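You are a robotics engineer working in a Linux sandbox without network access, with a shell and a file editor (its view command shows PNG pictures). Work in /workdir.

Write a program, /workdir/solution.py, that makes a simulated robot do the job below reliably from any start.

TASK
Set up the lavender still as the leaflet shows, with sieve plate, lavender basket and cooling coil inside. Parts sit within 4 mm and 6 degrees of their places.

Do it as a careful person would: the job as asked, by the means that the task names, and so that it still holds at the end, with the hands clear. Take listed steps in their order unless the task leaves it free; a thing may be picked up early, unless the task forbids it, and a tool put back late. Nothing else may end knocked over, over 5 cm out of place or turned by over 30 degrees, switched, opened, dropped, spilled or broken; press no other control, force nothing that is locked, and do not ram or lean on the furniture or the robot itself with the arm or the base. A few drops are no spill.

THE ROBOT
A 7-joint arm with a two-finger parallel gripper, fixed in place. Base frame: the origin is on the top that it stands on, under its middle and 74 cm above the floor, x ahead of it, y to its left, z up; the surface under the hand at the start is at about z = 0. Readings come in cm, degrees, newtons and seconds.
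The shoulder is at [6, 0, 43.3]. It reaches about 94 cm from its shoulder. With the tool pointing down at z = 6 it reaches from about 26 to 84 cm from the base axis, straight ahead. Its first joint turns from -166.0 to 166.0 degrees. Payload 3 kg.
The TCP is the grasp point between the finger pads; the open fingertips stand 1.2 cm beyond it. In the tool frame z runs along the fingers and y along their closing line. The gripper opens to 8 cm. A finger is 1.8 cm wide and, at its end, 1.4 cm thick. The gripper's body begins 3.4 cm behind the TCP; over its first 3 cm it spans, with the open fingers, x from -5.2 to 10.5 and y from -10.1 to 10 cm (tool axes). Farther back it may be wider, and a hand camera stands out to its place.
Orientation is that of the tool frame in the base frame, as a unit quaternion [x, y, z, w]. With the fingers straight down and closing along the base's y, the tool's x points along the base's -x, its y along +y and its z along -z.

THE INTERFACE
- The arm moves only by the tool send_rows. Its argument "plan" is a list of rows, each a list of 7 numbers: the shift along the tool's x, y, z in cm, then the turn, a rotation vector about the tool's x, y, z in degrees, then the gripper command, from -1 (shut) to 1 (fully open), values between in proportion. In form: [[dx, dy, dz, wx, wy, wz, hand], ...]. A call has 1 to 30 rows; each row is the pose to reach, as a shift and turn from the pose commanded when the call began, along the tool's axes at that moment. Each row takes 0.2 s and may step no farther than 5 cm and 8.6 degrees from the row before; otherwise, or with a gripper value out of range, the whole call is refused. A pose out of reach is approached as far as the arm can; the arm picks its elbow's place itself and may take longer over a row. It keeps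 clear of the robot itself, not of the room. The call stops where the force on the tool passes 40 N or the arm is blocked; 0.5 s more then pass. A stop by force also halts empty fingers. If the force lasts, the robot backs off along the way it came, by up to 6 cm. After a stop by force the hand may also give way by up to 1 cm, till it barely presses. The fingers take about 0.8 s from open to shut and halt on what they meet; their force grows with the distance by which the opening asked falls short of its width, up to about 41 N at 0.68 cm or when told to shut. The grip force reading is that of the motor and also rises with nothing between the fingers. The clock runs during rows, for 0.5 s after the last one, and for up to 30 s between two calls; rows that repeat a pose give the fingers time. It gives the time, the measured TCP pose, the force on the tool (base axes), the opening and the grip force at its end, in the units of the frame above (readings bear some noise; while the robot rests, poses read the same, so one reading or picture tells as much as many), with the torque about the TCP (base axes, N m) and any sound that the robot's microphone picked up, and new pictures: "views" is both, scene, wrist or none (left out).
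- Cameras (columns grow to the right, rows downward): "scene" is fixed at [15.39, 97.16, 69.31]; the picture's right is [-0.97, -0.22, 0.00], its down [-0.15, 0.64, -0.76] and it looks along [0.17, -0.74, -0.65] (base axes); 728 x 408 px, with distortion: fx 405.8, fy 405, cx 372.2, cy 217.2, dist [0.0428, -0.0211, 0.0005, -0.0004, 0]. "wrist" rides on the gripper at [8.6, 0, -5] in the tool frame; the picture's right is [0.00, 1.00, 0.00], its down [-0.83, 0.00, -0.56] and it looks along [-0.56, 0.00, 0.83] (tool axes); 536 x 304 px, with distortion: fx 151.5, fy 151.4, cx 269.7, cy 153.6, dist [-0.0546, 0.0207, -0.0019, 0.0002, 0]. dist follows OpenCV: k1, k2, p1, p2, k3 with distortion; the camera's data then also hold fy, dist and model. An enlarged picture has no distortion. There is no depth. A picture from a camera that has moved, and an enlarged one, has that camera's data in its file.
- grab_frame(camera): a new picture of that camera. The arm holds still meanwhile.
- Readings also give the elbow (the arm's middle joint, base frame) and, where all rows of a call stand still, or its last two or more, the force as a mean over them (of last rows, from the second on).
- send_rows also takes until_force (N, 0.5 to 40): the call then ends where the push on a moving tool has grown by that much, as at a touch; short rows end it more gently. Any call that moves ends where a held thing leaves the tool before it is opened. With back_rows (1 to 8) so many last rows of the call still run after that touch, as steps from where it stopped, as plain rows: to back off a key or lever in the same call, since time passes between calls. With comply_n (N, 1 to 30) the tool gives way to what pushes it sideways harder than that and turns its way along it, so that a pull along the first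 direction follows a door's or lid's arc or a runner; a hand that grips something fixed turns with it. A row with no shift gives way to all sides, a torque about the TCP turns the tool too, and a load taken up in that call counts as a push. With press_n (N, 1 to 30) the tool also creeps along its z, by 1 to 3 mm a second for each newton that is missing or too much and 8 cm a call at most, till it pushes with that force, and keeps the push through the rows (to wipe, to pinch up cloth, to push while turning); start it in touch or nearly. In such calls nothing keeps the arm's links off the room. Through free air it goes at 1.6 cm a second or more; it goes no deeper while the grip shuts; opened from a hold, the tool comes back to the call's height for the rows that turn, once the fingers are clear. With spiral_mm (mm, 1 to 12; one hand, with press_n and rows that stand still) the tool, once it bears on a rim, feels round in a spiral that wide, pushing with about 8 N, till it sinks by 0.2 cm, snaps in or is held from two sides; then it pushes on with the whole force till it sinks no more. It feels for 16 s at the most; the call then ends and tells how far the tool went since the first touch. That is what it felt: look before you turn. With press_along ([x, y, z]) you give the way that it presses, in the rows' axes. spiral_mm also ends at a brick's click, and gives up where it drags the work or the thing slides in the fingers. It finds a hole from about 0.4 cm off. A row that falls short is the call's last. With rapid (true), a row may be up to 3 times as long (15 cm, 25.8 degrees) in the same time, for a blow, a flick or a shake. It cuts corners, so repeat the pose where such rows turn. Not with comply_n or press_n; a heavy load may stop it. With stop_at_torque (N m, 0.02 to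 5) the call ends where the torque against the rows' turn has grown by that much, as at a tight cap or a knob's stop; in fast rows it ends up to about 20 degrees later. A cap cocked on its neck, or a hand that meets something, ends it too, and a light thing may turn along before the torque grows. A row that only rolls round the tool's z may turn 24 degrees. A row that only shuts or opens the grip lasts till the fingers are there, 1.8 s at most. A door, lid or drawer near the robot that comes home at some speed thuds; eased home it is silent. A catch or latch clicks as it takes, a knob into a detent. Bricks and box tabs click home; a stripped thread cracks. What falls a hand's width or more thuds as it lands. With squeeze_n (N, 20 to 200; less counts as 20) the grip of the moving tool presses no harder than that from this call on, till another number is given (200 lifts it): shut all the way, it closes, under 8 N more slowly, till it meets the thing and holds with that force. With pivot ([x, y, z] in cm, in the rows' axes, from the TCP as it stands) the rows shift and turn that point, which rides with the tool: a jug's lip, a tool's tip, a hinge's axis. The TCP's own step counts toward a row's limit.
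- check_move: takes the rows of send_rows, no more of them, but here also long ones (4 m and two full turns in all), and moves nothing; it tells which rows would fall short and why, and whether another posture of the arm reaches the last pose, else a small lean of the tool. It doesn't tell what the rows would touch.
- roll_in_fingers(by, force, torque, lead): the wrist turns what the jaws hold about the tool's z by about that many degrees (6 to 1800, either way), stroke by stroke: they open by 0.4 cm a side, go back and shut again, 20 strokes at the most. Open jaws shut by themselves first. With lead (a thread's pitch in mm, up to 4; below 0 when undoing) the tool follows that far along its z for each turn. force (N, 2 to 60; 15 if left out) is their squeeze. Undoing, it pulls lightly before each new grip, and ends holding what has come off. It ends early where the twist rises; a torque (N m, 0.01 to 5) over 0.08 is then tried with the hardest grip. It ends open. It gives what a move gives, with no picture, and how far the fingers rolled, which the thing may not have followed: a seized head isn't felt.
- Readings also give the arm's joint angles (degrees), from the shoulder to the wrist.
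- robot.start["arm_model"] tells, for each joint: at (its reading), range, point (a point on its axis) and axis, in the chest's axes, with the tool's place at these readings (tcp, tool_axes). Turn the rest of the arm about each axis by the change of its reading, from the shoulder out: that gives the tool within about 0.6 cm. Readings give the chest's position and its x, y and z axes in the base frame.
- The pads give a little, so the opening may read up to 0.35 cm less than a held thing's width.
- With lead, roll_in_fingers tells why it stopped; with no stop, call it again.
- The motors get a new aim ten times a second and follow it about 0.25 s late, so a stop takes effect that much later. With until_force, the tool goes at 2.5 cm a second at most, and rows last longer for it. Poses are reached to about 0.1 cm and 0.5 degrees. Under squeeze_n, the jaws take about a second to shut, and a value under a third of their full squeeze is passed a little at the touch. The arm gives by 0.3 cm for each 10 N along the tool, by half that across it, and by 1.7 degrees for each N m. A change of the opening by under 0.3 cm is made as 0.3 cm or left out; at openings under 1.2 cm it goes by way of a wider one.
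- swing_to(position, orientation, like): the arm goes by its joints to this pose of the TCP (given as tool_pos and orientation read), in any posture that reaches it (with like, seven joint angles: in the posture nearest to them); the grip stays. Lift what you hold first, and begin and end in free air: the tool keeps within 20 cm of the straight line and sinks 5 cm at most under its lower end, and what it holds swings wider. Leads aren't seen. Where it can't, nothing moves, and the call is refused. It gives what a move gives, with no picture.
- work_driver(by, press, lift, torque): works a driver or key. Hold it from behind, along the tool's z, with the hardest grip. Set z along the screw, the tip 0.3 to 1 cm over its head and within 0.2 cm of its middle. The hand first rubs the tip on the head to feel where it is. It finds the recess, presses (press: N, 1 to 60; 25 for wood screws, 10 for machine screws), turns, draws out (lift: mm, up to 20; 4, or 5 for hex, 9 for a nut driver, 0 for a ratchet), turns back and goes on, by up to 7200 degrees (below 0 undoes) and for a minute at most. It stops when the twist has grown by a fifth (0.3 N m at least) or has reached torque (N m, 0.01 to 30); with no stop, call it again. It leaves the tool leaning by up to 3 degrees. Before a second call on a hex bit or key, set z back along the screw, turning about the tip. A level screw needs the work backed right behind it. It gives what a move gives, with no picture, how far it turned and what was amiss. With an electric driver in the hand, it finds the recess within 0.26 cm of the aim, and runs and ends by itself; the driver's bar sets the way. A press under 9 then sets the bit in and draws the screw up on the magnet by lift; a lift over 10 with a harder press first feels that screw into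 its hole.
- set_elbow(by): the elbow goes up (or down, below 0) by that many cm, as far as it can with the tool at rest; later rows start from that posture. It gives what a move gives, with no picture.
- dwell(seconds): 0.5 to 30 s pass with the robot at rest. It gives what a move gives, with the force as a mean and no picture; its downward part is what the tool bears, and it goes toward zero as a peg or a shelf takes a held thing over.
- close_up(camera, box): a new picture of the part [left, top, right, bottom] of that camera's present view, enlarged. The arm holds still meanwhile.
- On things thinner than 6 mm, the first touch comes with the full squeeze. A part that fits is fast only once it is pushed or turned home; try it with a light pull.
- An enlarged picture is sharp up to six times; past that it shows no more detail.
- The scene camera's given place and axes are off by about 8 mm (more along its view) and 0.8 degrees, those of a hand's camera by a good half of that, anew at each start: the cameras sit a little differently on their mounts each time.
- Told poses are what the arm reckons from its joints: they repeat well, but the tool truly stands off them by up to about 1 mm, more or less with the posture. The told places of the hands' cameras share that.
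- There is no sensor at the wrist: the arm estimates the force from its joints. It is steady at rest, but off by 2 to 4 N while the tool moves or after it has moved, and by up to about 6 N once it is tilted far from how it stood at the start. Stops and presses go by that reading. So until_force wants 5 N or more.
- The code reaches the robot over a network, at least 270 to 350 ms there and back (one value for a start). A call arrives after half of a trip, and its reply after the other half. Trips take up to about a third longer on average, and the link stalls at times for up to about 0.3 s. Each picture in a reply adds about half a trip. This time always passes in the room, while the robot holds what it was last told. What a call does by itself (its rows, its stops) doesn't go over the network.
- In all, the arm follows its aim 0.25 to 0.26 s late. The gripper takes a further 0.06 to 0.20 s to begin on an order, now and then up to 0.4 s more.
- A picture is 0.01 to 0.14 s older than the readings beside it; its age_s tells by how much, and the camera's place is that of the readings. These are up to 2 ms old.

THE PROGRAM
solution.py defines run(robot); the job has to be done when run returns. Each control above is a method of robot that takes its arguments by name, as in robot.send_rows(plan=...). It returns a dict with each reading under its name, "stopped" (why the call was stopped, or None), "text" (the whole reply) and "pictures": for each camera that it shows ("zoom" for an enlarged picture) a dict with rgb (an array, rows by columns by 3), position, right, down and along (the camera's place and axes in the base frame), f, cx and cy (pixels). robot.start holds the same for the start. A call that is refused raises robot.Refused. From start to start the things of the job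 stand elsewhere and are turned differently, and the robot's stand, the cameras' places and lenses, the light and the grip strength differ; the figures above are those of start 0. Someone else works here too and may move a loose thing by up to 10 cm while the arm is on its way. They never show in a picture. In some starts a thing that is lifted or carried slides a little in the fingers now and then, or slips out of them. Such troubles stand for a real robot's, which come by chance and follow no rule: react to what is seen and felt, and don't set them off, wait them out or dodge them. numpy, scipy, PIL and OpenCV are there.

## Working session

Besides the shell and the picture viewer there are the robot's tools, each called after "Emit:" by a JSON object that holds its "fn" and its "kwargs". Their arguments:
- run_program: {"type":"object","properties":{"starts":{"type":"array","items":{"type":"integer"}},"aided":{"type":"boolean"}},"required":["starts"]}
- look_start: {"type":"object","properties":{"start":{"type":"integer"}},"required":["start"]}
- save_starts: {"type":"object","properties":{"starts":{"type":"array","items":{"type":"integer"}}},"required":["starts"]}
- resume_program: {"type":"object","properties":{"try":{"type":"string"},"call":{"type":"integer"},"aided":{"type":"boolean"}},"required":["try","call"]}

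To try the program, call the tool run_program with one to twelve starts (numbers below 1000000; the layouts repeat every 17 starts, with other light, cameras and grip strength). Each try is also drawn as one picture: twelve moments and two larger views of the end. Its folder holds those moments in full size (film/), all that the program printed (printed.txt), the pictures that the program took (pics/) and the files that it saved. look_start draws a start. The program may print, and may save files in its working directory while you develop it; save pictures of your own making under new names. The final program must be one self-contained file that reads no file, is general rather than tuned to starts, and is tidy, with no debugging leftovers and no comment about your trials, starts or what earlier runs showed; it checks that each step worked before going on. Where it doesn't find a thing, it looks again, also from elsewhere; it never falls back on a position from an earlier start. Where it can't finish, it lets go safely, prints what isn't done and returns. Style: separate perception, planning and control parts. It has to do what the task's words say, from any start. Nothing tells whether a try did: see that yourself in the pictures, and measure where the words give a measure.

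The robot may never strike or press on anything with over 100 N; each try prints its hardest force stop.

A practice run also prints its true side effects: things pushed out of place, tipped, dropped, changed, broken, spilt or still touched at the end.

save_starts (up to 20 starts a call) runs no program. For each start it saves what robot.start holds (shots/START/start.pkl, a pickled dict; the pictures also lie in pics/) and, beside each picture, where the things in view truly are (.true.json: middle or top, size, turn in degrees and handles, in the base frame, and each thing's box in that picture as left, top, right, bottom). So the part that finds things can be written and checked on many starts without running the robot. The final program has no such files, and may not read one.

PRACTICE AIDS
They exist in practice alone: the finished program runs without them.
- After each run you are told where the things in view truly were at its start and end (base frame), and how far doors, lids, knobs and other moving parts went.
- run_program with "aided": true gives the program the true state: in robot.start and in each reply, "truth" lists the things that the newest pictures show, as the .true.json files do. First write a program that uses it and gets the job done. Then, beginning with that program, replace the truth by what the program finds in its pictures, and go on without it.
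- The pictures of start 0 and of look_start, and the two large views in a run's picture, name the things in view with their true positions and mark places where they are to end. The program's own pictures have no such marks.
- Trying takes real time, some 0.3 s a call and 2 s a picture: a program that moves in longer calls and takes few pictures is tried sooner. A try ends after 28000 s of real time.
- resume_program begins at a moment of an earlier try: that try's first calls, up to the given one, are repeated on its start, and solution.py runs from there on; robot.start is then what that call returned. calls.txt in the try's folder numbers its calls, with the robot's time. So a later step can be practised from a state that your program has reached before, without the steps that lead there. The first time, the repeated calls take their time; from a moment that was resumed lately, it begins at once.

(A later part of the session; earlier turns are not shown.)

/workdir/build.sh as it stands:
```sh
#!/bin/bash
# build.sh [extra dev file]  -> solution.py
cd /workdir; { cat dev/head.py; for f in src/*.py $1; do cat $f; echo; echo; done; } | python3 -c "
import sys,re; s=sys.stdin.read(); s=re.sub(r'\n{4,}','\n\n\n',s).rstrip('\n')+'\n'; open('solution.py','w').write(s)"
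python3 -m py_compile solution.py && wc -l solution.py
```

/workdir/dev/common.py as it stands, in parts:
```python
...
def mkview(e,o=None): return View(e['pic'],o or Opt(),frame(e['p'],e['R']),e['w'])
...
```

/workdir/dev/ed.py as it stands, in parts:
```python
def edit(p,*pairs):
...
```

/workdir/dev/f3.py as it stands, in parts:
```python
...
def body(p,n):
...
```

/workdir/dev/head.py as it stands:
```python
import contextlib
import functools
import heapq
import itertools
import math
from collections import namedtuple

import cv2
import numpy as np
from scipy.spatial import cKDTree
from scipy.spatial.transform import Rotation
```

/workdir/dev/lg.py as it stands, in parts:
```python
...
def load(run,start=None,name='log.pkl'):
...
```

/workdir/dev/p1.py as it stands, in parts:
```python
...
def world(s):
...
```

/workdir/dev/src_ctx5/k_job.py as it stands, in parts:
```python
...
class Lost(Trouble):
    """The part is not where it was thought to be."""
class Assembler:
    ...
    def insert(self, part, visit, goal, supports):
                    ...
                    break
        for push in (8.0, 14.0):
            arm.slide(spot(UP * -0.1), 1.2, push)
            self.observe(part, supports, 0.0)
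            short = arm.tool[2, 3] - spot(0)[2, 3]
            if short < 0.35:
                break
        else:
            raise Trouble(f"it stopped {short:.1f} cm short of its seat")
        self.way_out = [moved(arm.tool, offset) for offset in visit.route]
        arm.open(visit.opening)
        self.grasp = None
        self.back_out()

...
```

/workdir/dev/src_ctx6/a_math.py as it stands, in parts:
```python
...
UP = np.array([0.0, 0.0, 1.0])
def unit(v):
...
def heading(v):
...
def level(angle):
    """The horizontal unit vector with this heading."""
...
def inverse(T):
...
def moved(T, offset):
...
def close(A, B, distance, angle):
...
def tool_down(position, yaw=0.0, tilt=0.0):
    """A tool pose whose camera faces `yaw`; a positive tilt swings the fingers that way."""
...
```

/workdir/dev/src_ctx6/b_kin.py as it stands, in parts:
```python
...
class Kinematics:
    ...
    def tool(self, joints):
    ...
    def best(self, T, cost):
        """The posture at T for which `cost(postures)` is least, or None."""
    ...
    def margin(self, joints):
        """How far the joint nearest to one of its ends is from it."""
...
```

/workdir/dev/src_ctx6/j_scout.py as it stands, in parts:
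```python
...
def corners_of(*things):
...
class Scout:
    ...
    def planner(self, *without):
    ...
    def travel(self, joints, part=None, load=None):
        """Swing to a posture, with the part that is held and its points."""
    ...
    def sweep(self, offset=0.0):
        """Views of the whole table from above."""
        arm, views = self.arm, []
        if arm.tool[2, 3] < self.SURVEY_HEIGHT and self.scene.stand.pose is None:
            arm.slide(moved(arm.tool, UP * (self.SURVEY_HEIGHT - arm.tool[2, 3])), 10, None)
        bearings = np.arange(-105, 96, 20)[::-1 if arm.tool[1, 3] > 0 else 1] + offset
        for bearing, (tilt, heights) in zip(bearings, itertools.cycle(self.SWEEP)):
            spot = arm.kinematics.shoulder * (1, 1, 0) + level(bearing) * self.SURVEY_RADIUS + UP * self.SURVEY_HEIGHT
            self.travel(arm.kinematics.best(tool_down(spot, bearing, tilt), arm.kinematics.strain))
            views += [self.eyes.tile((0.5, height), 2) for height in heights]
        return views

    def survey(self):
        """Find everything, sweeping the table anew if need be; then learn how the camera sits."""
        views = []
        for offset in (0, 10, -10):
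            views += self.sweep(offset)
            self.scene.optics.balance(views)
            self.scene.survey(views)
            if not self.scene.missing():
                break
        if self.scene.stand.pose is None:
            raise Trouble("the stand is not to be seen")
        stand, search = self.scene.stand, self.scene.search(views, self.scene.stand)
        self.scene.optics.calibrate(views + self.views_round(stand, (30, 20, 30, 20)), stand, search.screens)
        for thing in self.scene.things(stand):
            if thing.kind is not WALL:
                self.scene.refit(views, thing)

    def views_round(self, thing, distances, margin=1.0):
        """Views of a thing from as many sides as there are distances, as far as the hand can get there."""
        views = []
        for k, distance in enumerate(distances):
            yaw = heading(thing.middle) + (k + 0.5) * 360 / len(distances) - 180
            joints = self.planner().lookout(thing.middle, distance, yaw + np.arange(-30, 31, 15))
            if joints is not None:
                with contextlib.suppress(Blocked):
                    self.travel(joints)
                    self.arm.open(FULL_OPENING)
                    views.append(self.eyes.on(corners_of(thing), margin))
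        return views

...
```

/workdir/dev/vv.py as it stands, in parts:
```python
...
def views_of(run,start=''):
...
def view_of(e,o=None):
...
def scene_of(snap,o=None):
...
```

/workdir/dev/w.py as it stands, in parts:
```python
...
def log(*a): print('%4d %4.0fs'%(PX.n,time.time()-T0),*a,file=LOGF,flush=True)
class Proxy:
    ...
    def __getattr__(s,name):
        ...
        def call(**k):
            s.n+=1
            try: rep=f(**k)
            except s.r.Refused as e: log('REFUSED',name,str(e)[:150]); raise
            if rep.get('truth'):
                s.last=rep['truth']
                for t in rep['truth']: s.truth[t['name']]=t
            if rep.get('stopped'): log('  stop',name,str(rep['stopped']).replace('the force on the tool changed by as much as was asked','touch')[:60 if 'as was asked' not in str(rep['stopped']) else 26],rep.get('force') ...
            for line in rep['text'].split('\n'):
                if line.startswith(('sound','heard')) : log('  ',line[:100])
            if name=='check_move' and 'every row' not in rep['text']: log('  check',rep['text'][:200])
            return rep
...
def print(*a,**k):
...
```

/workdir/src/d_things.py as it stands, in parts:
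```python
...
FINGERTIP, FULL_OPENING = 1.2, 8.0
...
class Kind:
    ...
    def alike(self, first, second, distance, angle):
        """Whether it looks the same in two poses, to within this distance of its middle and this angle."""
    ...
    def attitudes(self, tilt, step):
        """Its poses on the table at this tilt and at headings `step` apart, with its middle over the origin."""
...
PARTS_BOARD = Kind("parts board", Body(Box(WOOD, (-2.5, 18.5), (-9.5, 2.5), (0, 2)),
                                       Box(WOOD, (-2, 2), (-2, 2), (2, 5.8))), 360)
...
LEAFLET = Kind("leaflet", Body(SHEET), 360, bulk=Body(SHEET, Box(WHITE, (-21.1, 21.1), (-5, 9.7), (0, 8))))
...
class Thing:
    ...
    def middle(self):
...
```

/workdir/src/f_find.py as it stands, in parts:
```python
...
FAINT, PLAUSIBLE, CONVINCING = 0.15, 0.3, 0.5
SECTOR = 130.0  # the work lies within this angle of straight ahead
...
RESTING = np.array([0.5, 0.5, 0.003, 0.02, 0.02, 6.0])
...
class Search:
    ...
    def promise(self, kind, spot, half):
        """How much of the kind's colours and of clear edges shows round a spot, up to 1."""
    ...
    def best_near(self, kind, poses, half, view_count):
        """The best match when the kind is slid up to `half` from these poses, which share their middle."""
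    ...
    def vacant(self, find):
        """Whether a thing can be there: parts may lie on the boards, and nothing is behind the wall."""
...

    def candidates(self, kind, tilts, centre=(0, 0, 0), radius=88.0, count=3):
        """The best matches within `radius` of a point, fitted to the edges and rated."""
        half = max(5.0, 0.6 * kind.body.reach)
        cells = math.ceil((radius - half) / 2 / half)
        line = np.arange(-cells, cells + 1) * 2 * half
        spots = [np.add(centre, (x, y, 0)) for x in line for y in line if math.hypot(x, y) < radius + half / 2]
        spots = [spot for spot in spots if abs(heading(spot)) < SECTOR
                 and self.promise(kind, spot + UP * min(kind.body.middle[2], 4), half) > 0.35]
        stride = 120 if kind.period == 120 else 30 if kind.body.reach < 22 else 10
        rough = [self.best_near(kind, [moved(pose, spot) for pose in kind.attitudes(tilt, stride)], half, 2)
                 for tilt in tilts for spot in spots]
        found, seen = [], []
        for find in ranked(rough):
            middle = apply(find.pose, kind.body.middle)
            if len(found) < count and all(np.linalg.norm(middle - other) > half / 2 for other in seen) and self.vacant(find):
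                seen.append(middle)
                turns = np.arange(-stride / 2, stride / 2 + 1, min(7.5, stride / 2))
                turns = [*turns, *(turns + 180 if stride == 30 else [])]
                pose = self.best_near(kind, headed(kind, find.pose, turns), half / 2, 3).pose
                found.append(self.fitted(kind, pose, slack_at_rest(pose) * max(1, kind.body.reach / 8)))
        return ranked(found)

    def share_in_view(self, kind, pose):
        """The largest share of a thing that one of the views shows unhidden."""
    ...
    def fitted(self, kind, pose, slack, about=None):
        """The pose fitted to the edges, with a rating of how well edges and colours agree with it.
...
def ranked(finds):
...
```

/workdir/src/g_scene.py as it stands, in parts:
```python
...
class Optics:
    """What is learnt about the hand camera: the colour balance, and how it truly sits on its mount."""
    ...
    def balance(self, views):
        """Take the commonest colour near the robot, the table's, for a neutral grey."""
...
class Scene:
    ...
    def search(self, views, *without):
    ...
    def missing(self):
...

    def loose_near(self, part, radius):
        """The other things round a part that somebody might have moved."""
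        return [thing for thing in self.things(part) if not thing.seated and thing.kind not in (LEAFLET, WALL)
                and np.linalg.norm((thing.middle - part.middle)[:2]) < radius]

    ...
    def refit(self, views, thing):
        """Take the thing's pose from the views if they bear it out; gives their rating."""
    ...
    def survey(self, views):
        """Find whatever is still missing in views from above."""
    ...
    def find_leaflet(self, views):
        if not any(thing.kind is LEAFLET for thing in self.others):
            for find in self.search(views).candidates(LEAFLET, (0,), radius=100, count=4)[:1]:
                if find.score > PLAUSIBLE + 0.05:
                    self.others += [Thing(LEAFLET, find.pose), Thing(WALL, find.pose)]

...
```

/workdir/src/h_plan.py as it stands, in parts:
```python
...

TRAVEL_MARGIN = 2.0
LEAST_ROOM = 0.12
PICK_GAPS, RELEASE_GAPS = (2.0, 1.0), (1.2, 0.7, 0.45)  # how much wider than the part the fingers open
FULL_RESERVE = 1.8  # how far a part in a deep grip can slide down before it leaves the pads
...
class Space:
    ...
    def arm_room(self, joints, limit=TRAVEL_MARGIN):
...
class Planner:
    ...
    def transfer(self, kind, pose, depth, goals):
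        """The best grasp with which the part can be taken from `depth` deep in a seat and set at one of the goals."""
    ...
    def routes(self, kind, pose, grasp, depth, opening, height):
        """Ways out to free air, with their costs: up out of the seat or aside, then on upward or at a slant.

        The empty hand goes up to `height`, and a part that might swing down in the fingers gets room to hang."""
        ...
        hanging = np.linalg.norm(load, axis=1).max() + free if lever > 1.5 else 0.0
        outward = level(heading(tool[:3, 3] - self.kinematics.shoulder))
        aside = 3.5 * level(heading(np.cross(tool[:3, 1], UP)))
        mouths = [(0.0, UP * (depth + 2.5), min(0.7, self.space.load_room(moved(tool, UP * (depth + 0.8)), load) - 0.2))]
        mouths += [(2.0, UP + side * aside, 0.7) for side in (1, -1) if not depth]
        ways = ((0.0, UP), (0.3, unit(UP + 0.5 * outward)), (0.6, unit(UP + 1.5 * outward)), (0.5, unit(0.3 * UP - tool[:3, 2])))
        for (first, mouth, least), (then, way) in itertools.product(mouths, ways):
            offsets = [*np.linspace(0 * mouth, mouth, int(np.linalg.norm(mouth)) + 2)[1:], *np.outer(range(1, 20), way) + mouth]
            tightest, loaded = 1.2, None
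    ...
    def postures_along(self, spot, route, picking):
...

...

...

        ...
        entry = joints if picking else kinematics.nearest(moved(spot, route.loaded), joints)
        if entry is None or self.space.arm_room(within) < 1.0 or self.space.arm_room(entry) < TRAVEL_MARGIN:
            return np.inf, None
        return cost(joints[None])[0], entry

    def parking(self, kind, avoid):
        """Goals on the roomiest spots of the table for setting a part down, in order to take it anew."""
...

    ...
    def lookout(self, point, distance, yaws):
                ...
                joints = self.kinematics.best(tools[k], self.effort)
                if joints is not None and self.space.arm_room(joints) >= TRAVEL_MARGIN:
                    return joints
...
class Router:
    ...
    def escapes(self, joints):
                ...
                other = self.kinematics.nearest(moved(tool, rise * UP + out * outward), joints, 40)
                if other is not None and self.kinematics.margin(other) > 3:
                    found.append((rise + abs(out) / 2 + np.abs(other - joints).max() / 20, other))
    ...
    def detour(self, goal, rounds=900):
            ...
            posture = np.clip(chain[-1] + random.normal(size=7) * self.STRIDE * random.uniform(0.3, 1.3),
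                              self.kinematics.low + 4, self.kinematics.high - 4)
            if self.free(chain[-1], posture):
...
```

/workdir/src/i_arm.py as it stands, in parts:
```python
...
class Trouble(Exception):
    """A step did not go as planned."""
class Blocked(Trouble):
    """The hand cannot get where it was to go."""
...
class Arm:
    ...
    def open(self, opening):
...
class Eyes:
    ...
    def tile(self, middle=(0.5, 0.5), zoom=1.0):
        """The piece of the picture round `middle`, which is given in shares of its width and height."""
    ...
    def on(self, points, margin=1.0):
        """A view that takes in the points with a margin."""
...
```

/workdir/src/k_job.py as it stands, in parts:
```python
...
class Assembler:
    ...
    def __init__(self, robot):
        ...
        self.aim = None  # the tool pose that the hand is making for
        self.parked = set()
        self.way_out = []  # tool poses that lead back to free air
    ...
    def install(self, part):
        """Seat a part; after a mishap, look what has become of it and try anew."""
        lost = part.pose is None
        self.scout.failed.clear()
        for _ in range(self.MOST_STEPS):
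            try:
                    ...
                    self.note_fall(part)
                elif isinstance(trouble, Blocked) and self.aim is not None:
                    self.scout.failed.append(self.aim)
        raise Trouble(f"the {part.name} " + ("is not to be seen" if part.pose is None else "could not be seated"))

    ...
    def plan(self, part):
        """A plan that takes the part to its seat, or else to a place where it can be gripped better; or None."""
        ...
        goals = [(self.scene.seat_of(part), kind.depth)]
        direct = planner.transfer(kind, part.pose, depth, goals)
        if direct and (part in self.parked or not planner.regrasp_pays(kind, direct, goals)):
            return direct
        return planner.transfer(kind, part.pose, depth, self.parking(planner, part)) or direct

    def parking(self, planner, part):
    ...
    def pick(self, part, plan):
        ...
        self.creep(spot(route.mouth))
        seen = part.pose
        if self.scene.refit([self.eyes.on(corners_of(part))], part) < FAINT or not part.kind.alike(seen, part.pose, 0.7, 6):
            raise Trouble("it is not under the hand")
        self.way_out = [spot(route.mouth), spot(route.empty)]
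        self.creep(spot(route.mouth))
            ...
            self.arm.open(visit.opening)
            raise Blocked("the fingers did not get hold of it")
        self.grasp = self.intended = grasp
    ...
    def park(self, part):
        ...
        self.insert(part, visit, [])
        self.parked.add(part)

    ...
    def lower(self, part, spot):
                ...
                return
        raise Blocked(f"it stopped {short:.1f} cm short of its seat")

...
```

```bash
cd /workdir/dev && export OMP_NUM_THREADS=1
python3 - <<'E'
from ed import edit
edit('f_find.py',("""    def candidates(self, kind, tilts, centre=(0, 0, 0), radius=88.0, count=3):
        \"\"\"The best matches within `radius` of a point, fitted to the edges and rated.\"\"\"
        half = max(5.0, 0.6 * kind.body.reach)
""","""    def cells(self, kind, centre, radius):
        \"\"\"The middles of the squares round a point in which the kind may be, and half their size.\"\"\"
        half = max(5.0, 0.6 * kind.body.reach)
"""),("""        spots = [spot for spot in spots if abs(heading(spot)) < SECTOR
                 and self.promise(kind, spot + UP * min(kind.body.middle[2], 4), half) > 0.35]
        stride = 120 if kind.period == 120 else 30 if kind.body.reach < 22 else 10
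""","""        return [spot for spot in spots if abs(heading(spot)) < SECTOR
                and self.promise(kind, spot + UP * min(kind.body.middle[2], 4), half) > 0.35], half

    def facing_robot(self, kind, radius):
        \"\"\"The best match for each heading in which a big thing turns its front to the robot.\"\"\"
        (spots, half), found = self.cells(kind, (0, 0, 0), radius), []
        for pose in kind.attitudes(0, 8):
            rough = [self.best_near(kind, [moved(pose, spot)], half, 2) for spot in spots if spot @ pose[:3, 1] > half]
            for find in [find for find in ranked(rough) if inverse(find.pose)[1, 3] < -25 and self.vacant(find)][:1]:
                found.append(self.fitted(kind, find.pose, RESTING * 3))
        return ranked([self.fitted(kind, find.pose, RESTING * 3) for find in ranked(found)[:4]])

    def candidates(self, kind, tilts, centre=(0, 0, 0), radius=88.0, count=3):
        \"\"\"The best matches within `radius` of a point, fitted to the edges and rated.\"\"\"
        spots, half = self.cells(kind, centre, radius)
        stride = 120 if kind.period == 120 else 30 if kind.body.reach < 15 else 10
"""),("""        cells = math.ceil((radius - half) / 2 / half)
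        line = np.arange(-cells, cells + 1) * 2 * half
""","""        count = math.ceil((radius - half) / 2 / half)
        line = np.arange(-count, count + 1) * 2 * half
"""))
edit('f_find.py',("30 if kind.body.reach < 15 else 10","30"),("*(turns + 180 if stride == 30 else [])]","*(turns + 180 if stride == 30 else [])]"))
edit('g_scene.py',("""            for find in self.search(views).candidates(LEAFLET, (0,), radius=100, count=4)[:1]:
                if find.score > PLAUSIBLE + 0.05:
""","""            for find in self.search(views).facing_robot(LEAFLET, 100)[:1]:
                if find.score > CONVINCING:
"""))
edit('j_scout.py',("""            self.travel(arm.kinematics.best(tool_down(spot, bearing, tilt), arm.kinematics.strain))
            views += [self.eyes.tile((0.5, height), 2) for height in heights]
""","""            with contextlib.suppress(Blocked):
                self.travel(arm.kinematics.best(tool_down(spot, bearing, tilt), arm.kinematics.strain))
                arm.open(FULL_OPENING)
                views += [self.eyes.tile((0.5, height), 2) for height in heights]
"""),("if not self.scene.missing():","if not self.scene.missing() and self.scene.has(LEAFLET):"))
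edit('g_scene.py',("""    def loose_near(self""","""    def has(self, kind):
        return any(thing.kind is kind for thing in self.others)

    def loose_near(self"""),("if not any(thing.kind is LEAFLET for thing in self.others):","if not self.has(LEAFLET):"))
edit('h_plan.py',("""        outward = level(heading(tool[:3, 3] - self.kinematics.shoulder))
        aside =""","""        outward = heading(tool[:3, 3] - self.kinematics.shoulder)
        aside ="""),
("""        ways = ((0.0, UP), (0.3, unit(UP + 0.5 * outward)), (0.6, unit(UP + 1.5 * outward)), (0.5, unit(0.3 * UP - tool[:3, 2])))
""","""        ways = [(0.0, UP), (0.5, unit(0.3 * UP - tool[:3, 2]))]
        ways += [(0.3 * slant + 0.15 + abs(off) / 200, unit(UP + slant * level(outward + off)))
                 for off in (0, -25, 25, -50, 50) for slant in (0.5, 1.0, 1.7)]
"""),("itertools.product(mouths, ways):","itertools.product(mouths, sorted(ways, key=lambda way: way[0])):"),
("""        if entry is None or self.space.arm_room(within) < 1.0 or self.space.arm_room(entry) < TRAVEL_MARGIN:
""","""        if entry is None or self.space.arm_room(within) < 1.0 or not self.can_swing_to(entry):
"""),("""    def parking(self, kind""","""    def can_swing_to(self, joints):
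        return self.kinematics.margin(joints) > JOINT_MARGIN and self.space.arm_room(joints) >= TRAVEL_MARGIN

    def parking(self, kind"""),
("if joints is not None and self.space.arm_room(joints) >= TRAVEL_MARGIN:","if joints is not None and self.can_swing_to(joints):"),
("TRAVEL_MARGIN = 2.0\n","TRAVEL_MARGIN = 2.0\nJOINT_MARGIN = 4.5\n"),
("self.kinematics.margin(other) > 3:","self.kinematics.margin(other) > JOINT_MARGIN:"),
("self.kinematics.low + 4, self.kinematics.high - 4)","self.kinematics.low + JOINT_MARGIN, self.kinematics.high - JOINT_MARGIN)"))
edit('k_job.py',("""        seen = part.pose
        if self.scene.refit([self.eyes.on(corners_of(part))], part) < FAINT or not part.kind.alike(seen, part.pose, 0.7, 6):
            raise Trouble("it is not under the hand")
""","""        seen, views = part.pose, [self.eyes.on(corners_of(part))]
        if self.scene.search(views, part).share_in_view(part.kind, seen) > 0.5:
            if self.scene.refit(views, part) < FAINT or not part.kind.alike(seen, part.pose, 0.7, 6):
                raise Trouble("it is not under the hand")
"""),
("""            raise Blocked("the fingers did not get hold of it")""","""            raise Lost("the fingers did not get hold of it")"""),
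("""raise Blocked(f"it stopped {short""","""raise Trouble(f"it stopped {short"""),
("""        lost = part.pose is None
        self.scout.failed.clear()
""","""        lost, missed = part.pose is None, []
        self.scout.failed.clear()
"""),
("""                elif isinstance(trouble, Blocked) and self.aim is not None:
                    self.scout.failed.append(self.aim)
""","""                elif self.aim is not None:
                    if isinstance(trouble, Blocked) or any(close(self.aim, aim, 1, 12) for aim in missed):
                        self.scout.failed.append(self.aim)
                    missed.append(self.aim)
                self.aim = None
"""),
("""        direct = planner.transfer(kind, part.pose, depth, goals)
""","""        direct = planner.transfer(kind, part.pose, depth, goals)
        if direct is None and self.parked.count(part) > 1 and self.scout.failed:
            self.scout.failed.clear()
            return self.plan(part)
"""),("self.parked = set()","self.parked = []"),("self.parked.add(part)","self.parked.append(part)"))
edit('/workdir/dev/w.py',("log('REFUSED',name,str(e)[:150])","log('REFUSED',name,str(e)[:30],A.arm.joints.round(),np.round(k.get('like',0)))"))
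E
grep -n "stride" ../src/f_find.py; cat > t.py <<'E'
from p1 import *
def test(tag,V,sc):
    t0=time.time(); F=sc.search(V).facing_robot(LEAFLET,100); print(tag,[('%.2f'%f.score,f.pose[:2,3].round().tolist(),round(heading(f.pose[:3,0]))) for f in F[:1]],['%.2f'%f.score for f in F[1:]],'%.0fs'%(time.time()-t0),end=' | ',flush=True)
for a in sys.argv[1:]:
    if ':' in a:
        E=views_of(*[int(x) for x in a.split(':')])[:17]; sc=scene_of(E[-1]['after']); o=Optics(); o.mount,o.gain=E[-1]['mount'],E[-1]['gain']; V=[view_of(e,o) for e in E]; o.balance(V)
        E=views_of(*[int(x) for x in a.split(':')]); sc=scene_of(E[min(25,len(E)-1)]['after']); o.mount=E[-1]['mount']; del E
    else:
        W=pickle.load(open(f'w{a}.pkl','rb')); sc=world(int(a)); o=Optics(); o.mount=W.get('mount',np.eye(4)); V=[mkview(e,o) for e in survey(int(a))]; o.balance(V)
    old=[t.pose[:2,3].round().tolist() for t in sc.others if t.kind is LEAFLET]; sc.others=[t for t in sc.others if t.kind is PARTS_BOARD]
    for p in sc.parts: p.pose=None
    test(f'{a} {old}',V,sc)
E
(timeout 560 python3 t.py 23:12 23:2 23:3 23:6 22:1 22:5 21:0 21:4 21:7 21:10 > /tmp/a.txt 2>&1 &  timeout 560 python3 t.py 8 9 11 13 14 15 16 1 5 7 > /tmp/b.txt 2>&1; wait); cat /tmp/a.txt; echo; cat /tmp/b.txt
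```

```text
202:        stride = 120 if kind.period == 120 else 30
203:        rough = [self.best_near(kind, [moved(pose, spot) for pose in kind.attitudes(tilt, stride)], half, 2)
210:                turns = np.arange(-stride / 2, stride / 2 + 1, min(7.5, stride / 2))
211:                turns = [*turns, *(turns + 180 if stride == 30 else [])]
23:12 [[38.0, -98.0]] [('0.77', [61.0, 52.0], -93)] ['0.77', '0.45', '0.35'] 4s | 23:2 [[61.0, 56.0]] [('0.76', [61.0, 56.0], -93)] ['0.76', '0.41', '0.38'] 4s | 23:3 [[61.0, 47.0]] [('0.75', [61.0, 47.0], -87)] ['0.75', '0.35', '0.33'] 4s | 23:6 [[60.0, 46.0]] [('0.75', [60.0, 46.0], -93)] ['0.75', '0.30', '0.30'] 4s | 22:1 [[61.0, 3.0]] [('0.77', [61.0, 3.0], -90)] ['0.77', '0.40', '0.40'] 5s | 22:5 [[80.0, -5.0]] [('0.77', [80.0, -5.0], -134)] ['0.77', '0.39', '0.36'] 4s | 21:0 [[60.0, 44.0]] [('0.77', [60.0, 44.0], -91)] ['0.77', '0.46', '0.34'] 4s | 21:4 [[61.0, 32.0]] [('0.69', [61.0, 32.0], -90)] ['0.69', '0.35', '0.31'] 4s | 21:7 [] [('0.73', [72.0, -14.0], -133)] ['0.73', '0.29', '0.28'] 4s | 21:10 [[61.0, 43.0]] [('0.74', [61.0, 43.0], -90)] ['0.74', '0.74', '0.29'] 4s | 
8 [[75.0, -10.0]] [('0.64', [75.0, -10.0], -134)] ['0.43', '0.31', '0.29'] 3s | 9 [[73.0, -13.0]] [('0.56', [73.0, -13.0], -134)] ['0.56', '0.56', '0.35'] 3s | 11 [[61.0, 44.0]] [('0.67', [61.0, 44.0], -88)] ['0.67', '0.37', '0.32'] 3s | 13 [[76.0, -11.0]] [('0.61', [76.0, -11.0], -137)] ['0.61', '0.36', '0.28'] 3s | 14 [[60.0, 59.0]] [('0.63', [60.0, 59.0], -90)] ['0.63', '0.40', '0.32'] 3s | 15 [[61.0, 48.0]] [('0.61', [61.0, 49.0], -90)] ['0.61', '0.61', '0.41'] 3s | 16 [[76.0, -11.0]] [('0.55', [76.0, -11.0], -137)] ['0.54', '0.27', '0.26'] 3s | 1 [[61.0, 3.0]] [('0.67', [61.0, 3.0], -90)] ['0.67', '0.34', '0.31'] 4s | 5 [[79.0, -4.0]] [('0.67', [80.0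, -4.0], -134)] ['0.48', '0.36', '0.35'] 3s | 7 [[72.0, -13.0]] [('0.62', [72.0, -13.0], -132)] ['0.62', '0.41', '0.41'] 3s | 
```

```bash
cd /workdir/dev && export OMP_NUM_THREADS=1
(timeout 570 python3 p1.py 3 12 0 1 2 4 5 6 > /tmp/a.txt 2>&1 &  timeout 570 python3 p1.py 7 8 9 10 11 13 14 15 16 > /tmp/b.txt 2>&1; wait); cat /tmp/a.txt /tmp/b.txt | sed 's/NOPLAN [^|]*/NUDGE /'; cd ..; ./build.sh dev/w.py
```

```text
3 89s flask c11(6 5) t8,8 p11 8+0s | ring c11(1 1) t40,40 p13 13+0s | cooler c2(0 1) t22,22 p12 33+0s | cooling coil NUDGE 
12 92s plate c6(0 5) t0,0 p12 24+0s | cooler c2(0 1) t22,22 p22 26+0s | cooling coil NUDGE | PARK coil c10(1 1) t44,44 p23 4+0s
0 120s PARK burner c5(2 1) t40,40 p13 4+0s | column c2(0 1) t22,22 p12 20+0s | funnel c5(1 3) t8,8 p12 18+0s | cooler c4(1 1) t40,40 p12 33+0s | PARK coil c8(4 1) t24,26 p22 4+0s
1 70s basket c5(1 3) t40,40 p22 20+0s
2 85s PARK flask c4(2 1) t30,30 p12 16+0s | PARK funnel c17(5 2) t16,16 p13 5+0s | cooler c2(0 0) t30,30 p12 32+0s | PARK coil c7(3 1) t26,26 p21 12+0s
4 47s cooler c4(1 2) t22,22 p23 26+0s
7 138s column c2(0 1) t15,15 p12 19+0s | basket c5(1 3) t30,30 p33 36+0s | PARK flask c3(1 0) t30,30 p23 20+0s | cooler c2(0 1) t22,22 p12 22+0s
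8 111s PARK burner c5(2 1) t40,40 p13 5+0s | column c2(1 1) t22,22 p12 15+0s | flask c12(4 7) t8,8 p13 20+0s | cooler c4(1 1) t40,40 p12 29+0s
9 110s PARK burner c4(1 1) t40,40 p12 4+0s | column c2(0 0) t22,22 p12 17+0s | cooler c2(0 1) t30,30 p12 37+0s | coil c9(3 3) t15,75 p22 12+0s
10 104s PARK flask c3(2 1) t22,22 p22 37+0s | cooler c4(1 1) t40,40 p42 31+0s
2461 solution.py
```

```bash
cd /workdir && wc -l src/*.py && cat build.sh && ls dev runs | head -120
```

```text
    96 src/a_math.py
   108 src/b_kin.py
   207 src/c_shapes.py
   223 src/d_things.py
   210 src/e_fit.py
   318 src/f_find.py
   216 src/g_scene.py
   405 src/h_plan.py
   146 src/i_arm.py
   103 src/j_scout.py
   291 src/k_job.py
  2323 total
#!/bin/bash
# build.sh [extra dev file]  -> solution.py
cd /workdir; { cat dev/head.py; for f in src/*.py $1; do cat $f; echo; echo; done; } | python3 -c "
import sys,re; s=sys.stdin.read(); s=re.sub(r'\n{4,}','\n\n\n',s).rstrip('\n')+'\n'; open('solution.py','w').write(s)"
python3 -m py_compile solution.py && wc -l solution.py
dev:
c1.pkl
c1.py
cfg.py
common.py
d1.py
d2.pkl
d2.py
d3.py
e1.py
e2.py
e3.py
e4.py
e5.py
e6.py
e7.py
e8.py
e9.py
ed.py
f1.pkl
f1.py
f2.pkl
f2.py
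f3.py
f4.py
head.py
kk.py
lg.py
m0.py
mo.py
mounts.pkl
mounts2.pkl
p1.py
p2.py
rect.py
s1.py
s2.py
s3.py
s4.py
shapefit.py
sl.py
src_ctx5
src_ctx6
sum.sh
t.py
t2.py
top.py
vv.py
w.py
w0.pkl
w1.pkl
w10.pkl
w11.pkl
w12.pkl
w13.pkl
w14.pkl
w15.pkl
w16.pkl
w2.pkl
w3.pkl
w4.pkl
w5.pkl
w6.pkl
w7.pkl
w8.pkl
w9.pkl
worlds.py
xlib.py
xlib2.py

runs:
002_start1
003_start6
004_start10
005_start10
006_start10
007_start2
007_start4
007_start8
009_start10
009_start2
010_start8
011_start0
011_start1
011_start2
011_start3
011_start4
011_start5
011_start6
011_start7
011_start8
012_start10
012_start11
012_start12
012_start13
012_start14
012_start15
012_start16
012_start9
013_start2
014_start0
015_start10
016_start10
017_start10
018_start4
018_start7
019_start4
019_start7
020_start4
020_start7
021_start0
021_start10
021_start4
021_start7
022_start1
022_start2
022_start5
022_start6
023_start12
023_start2
```

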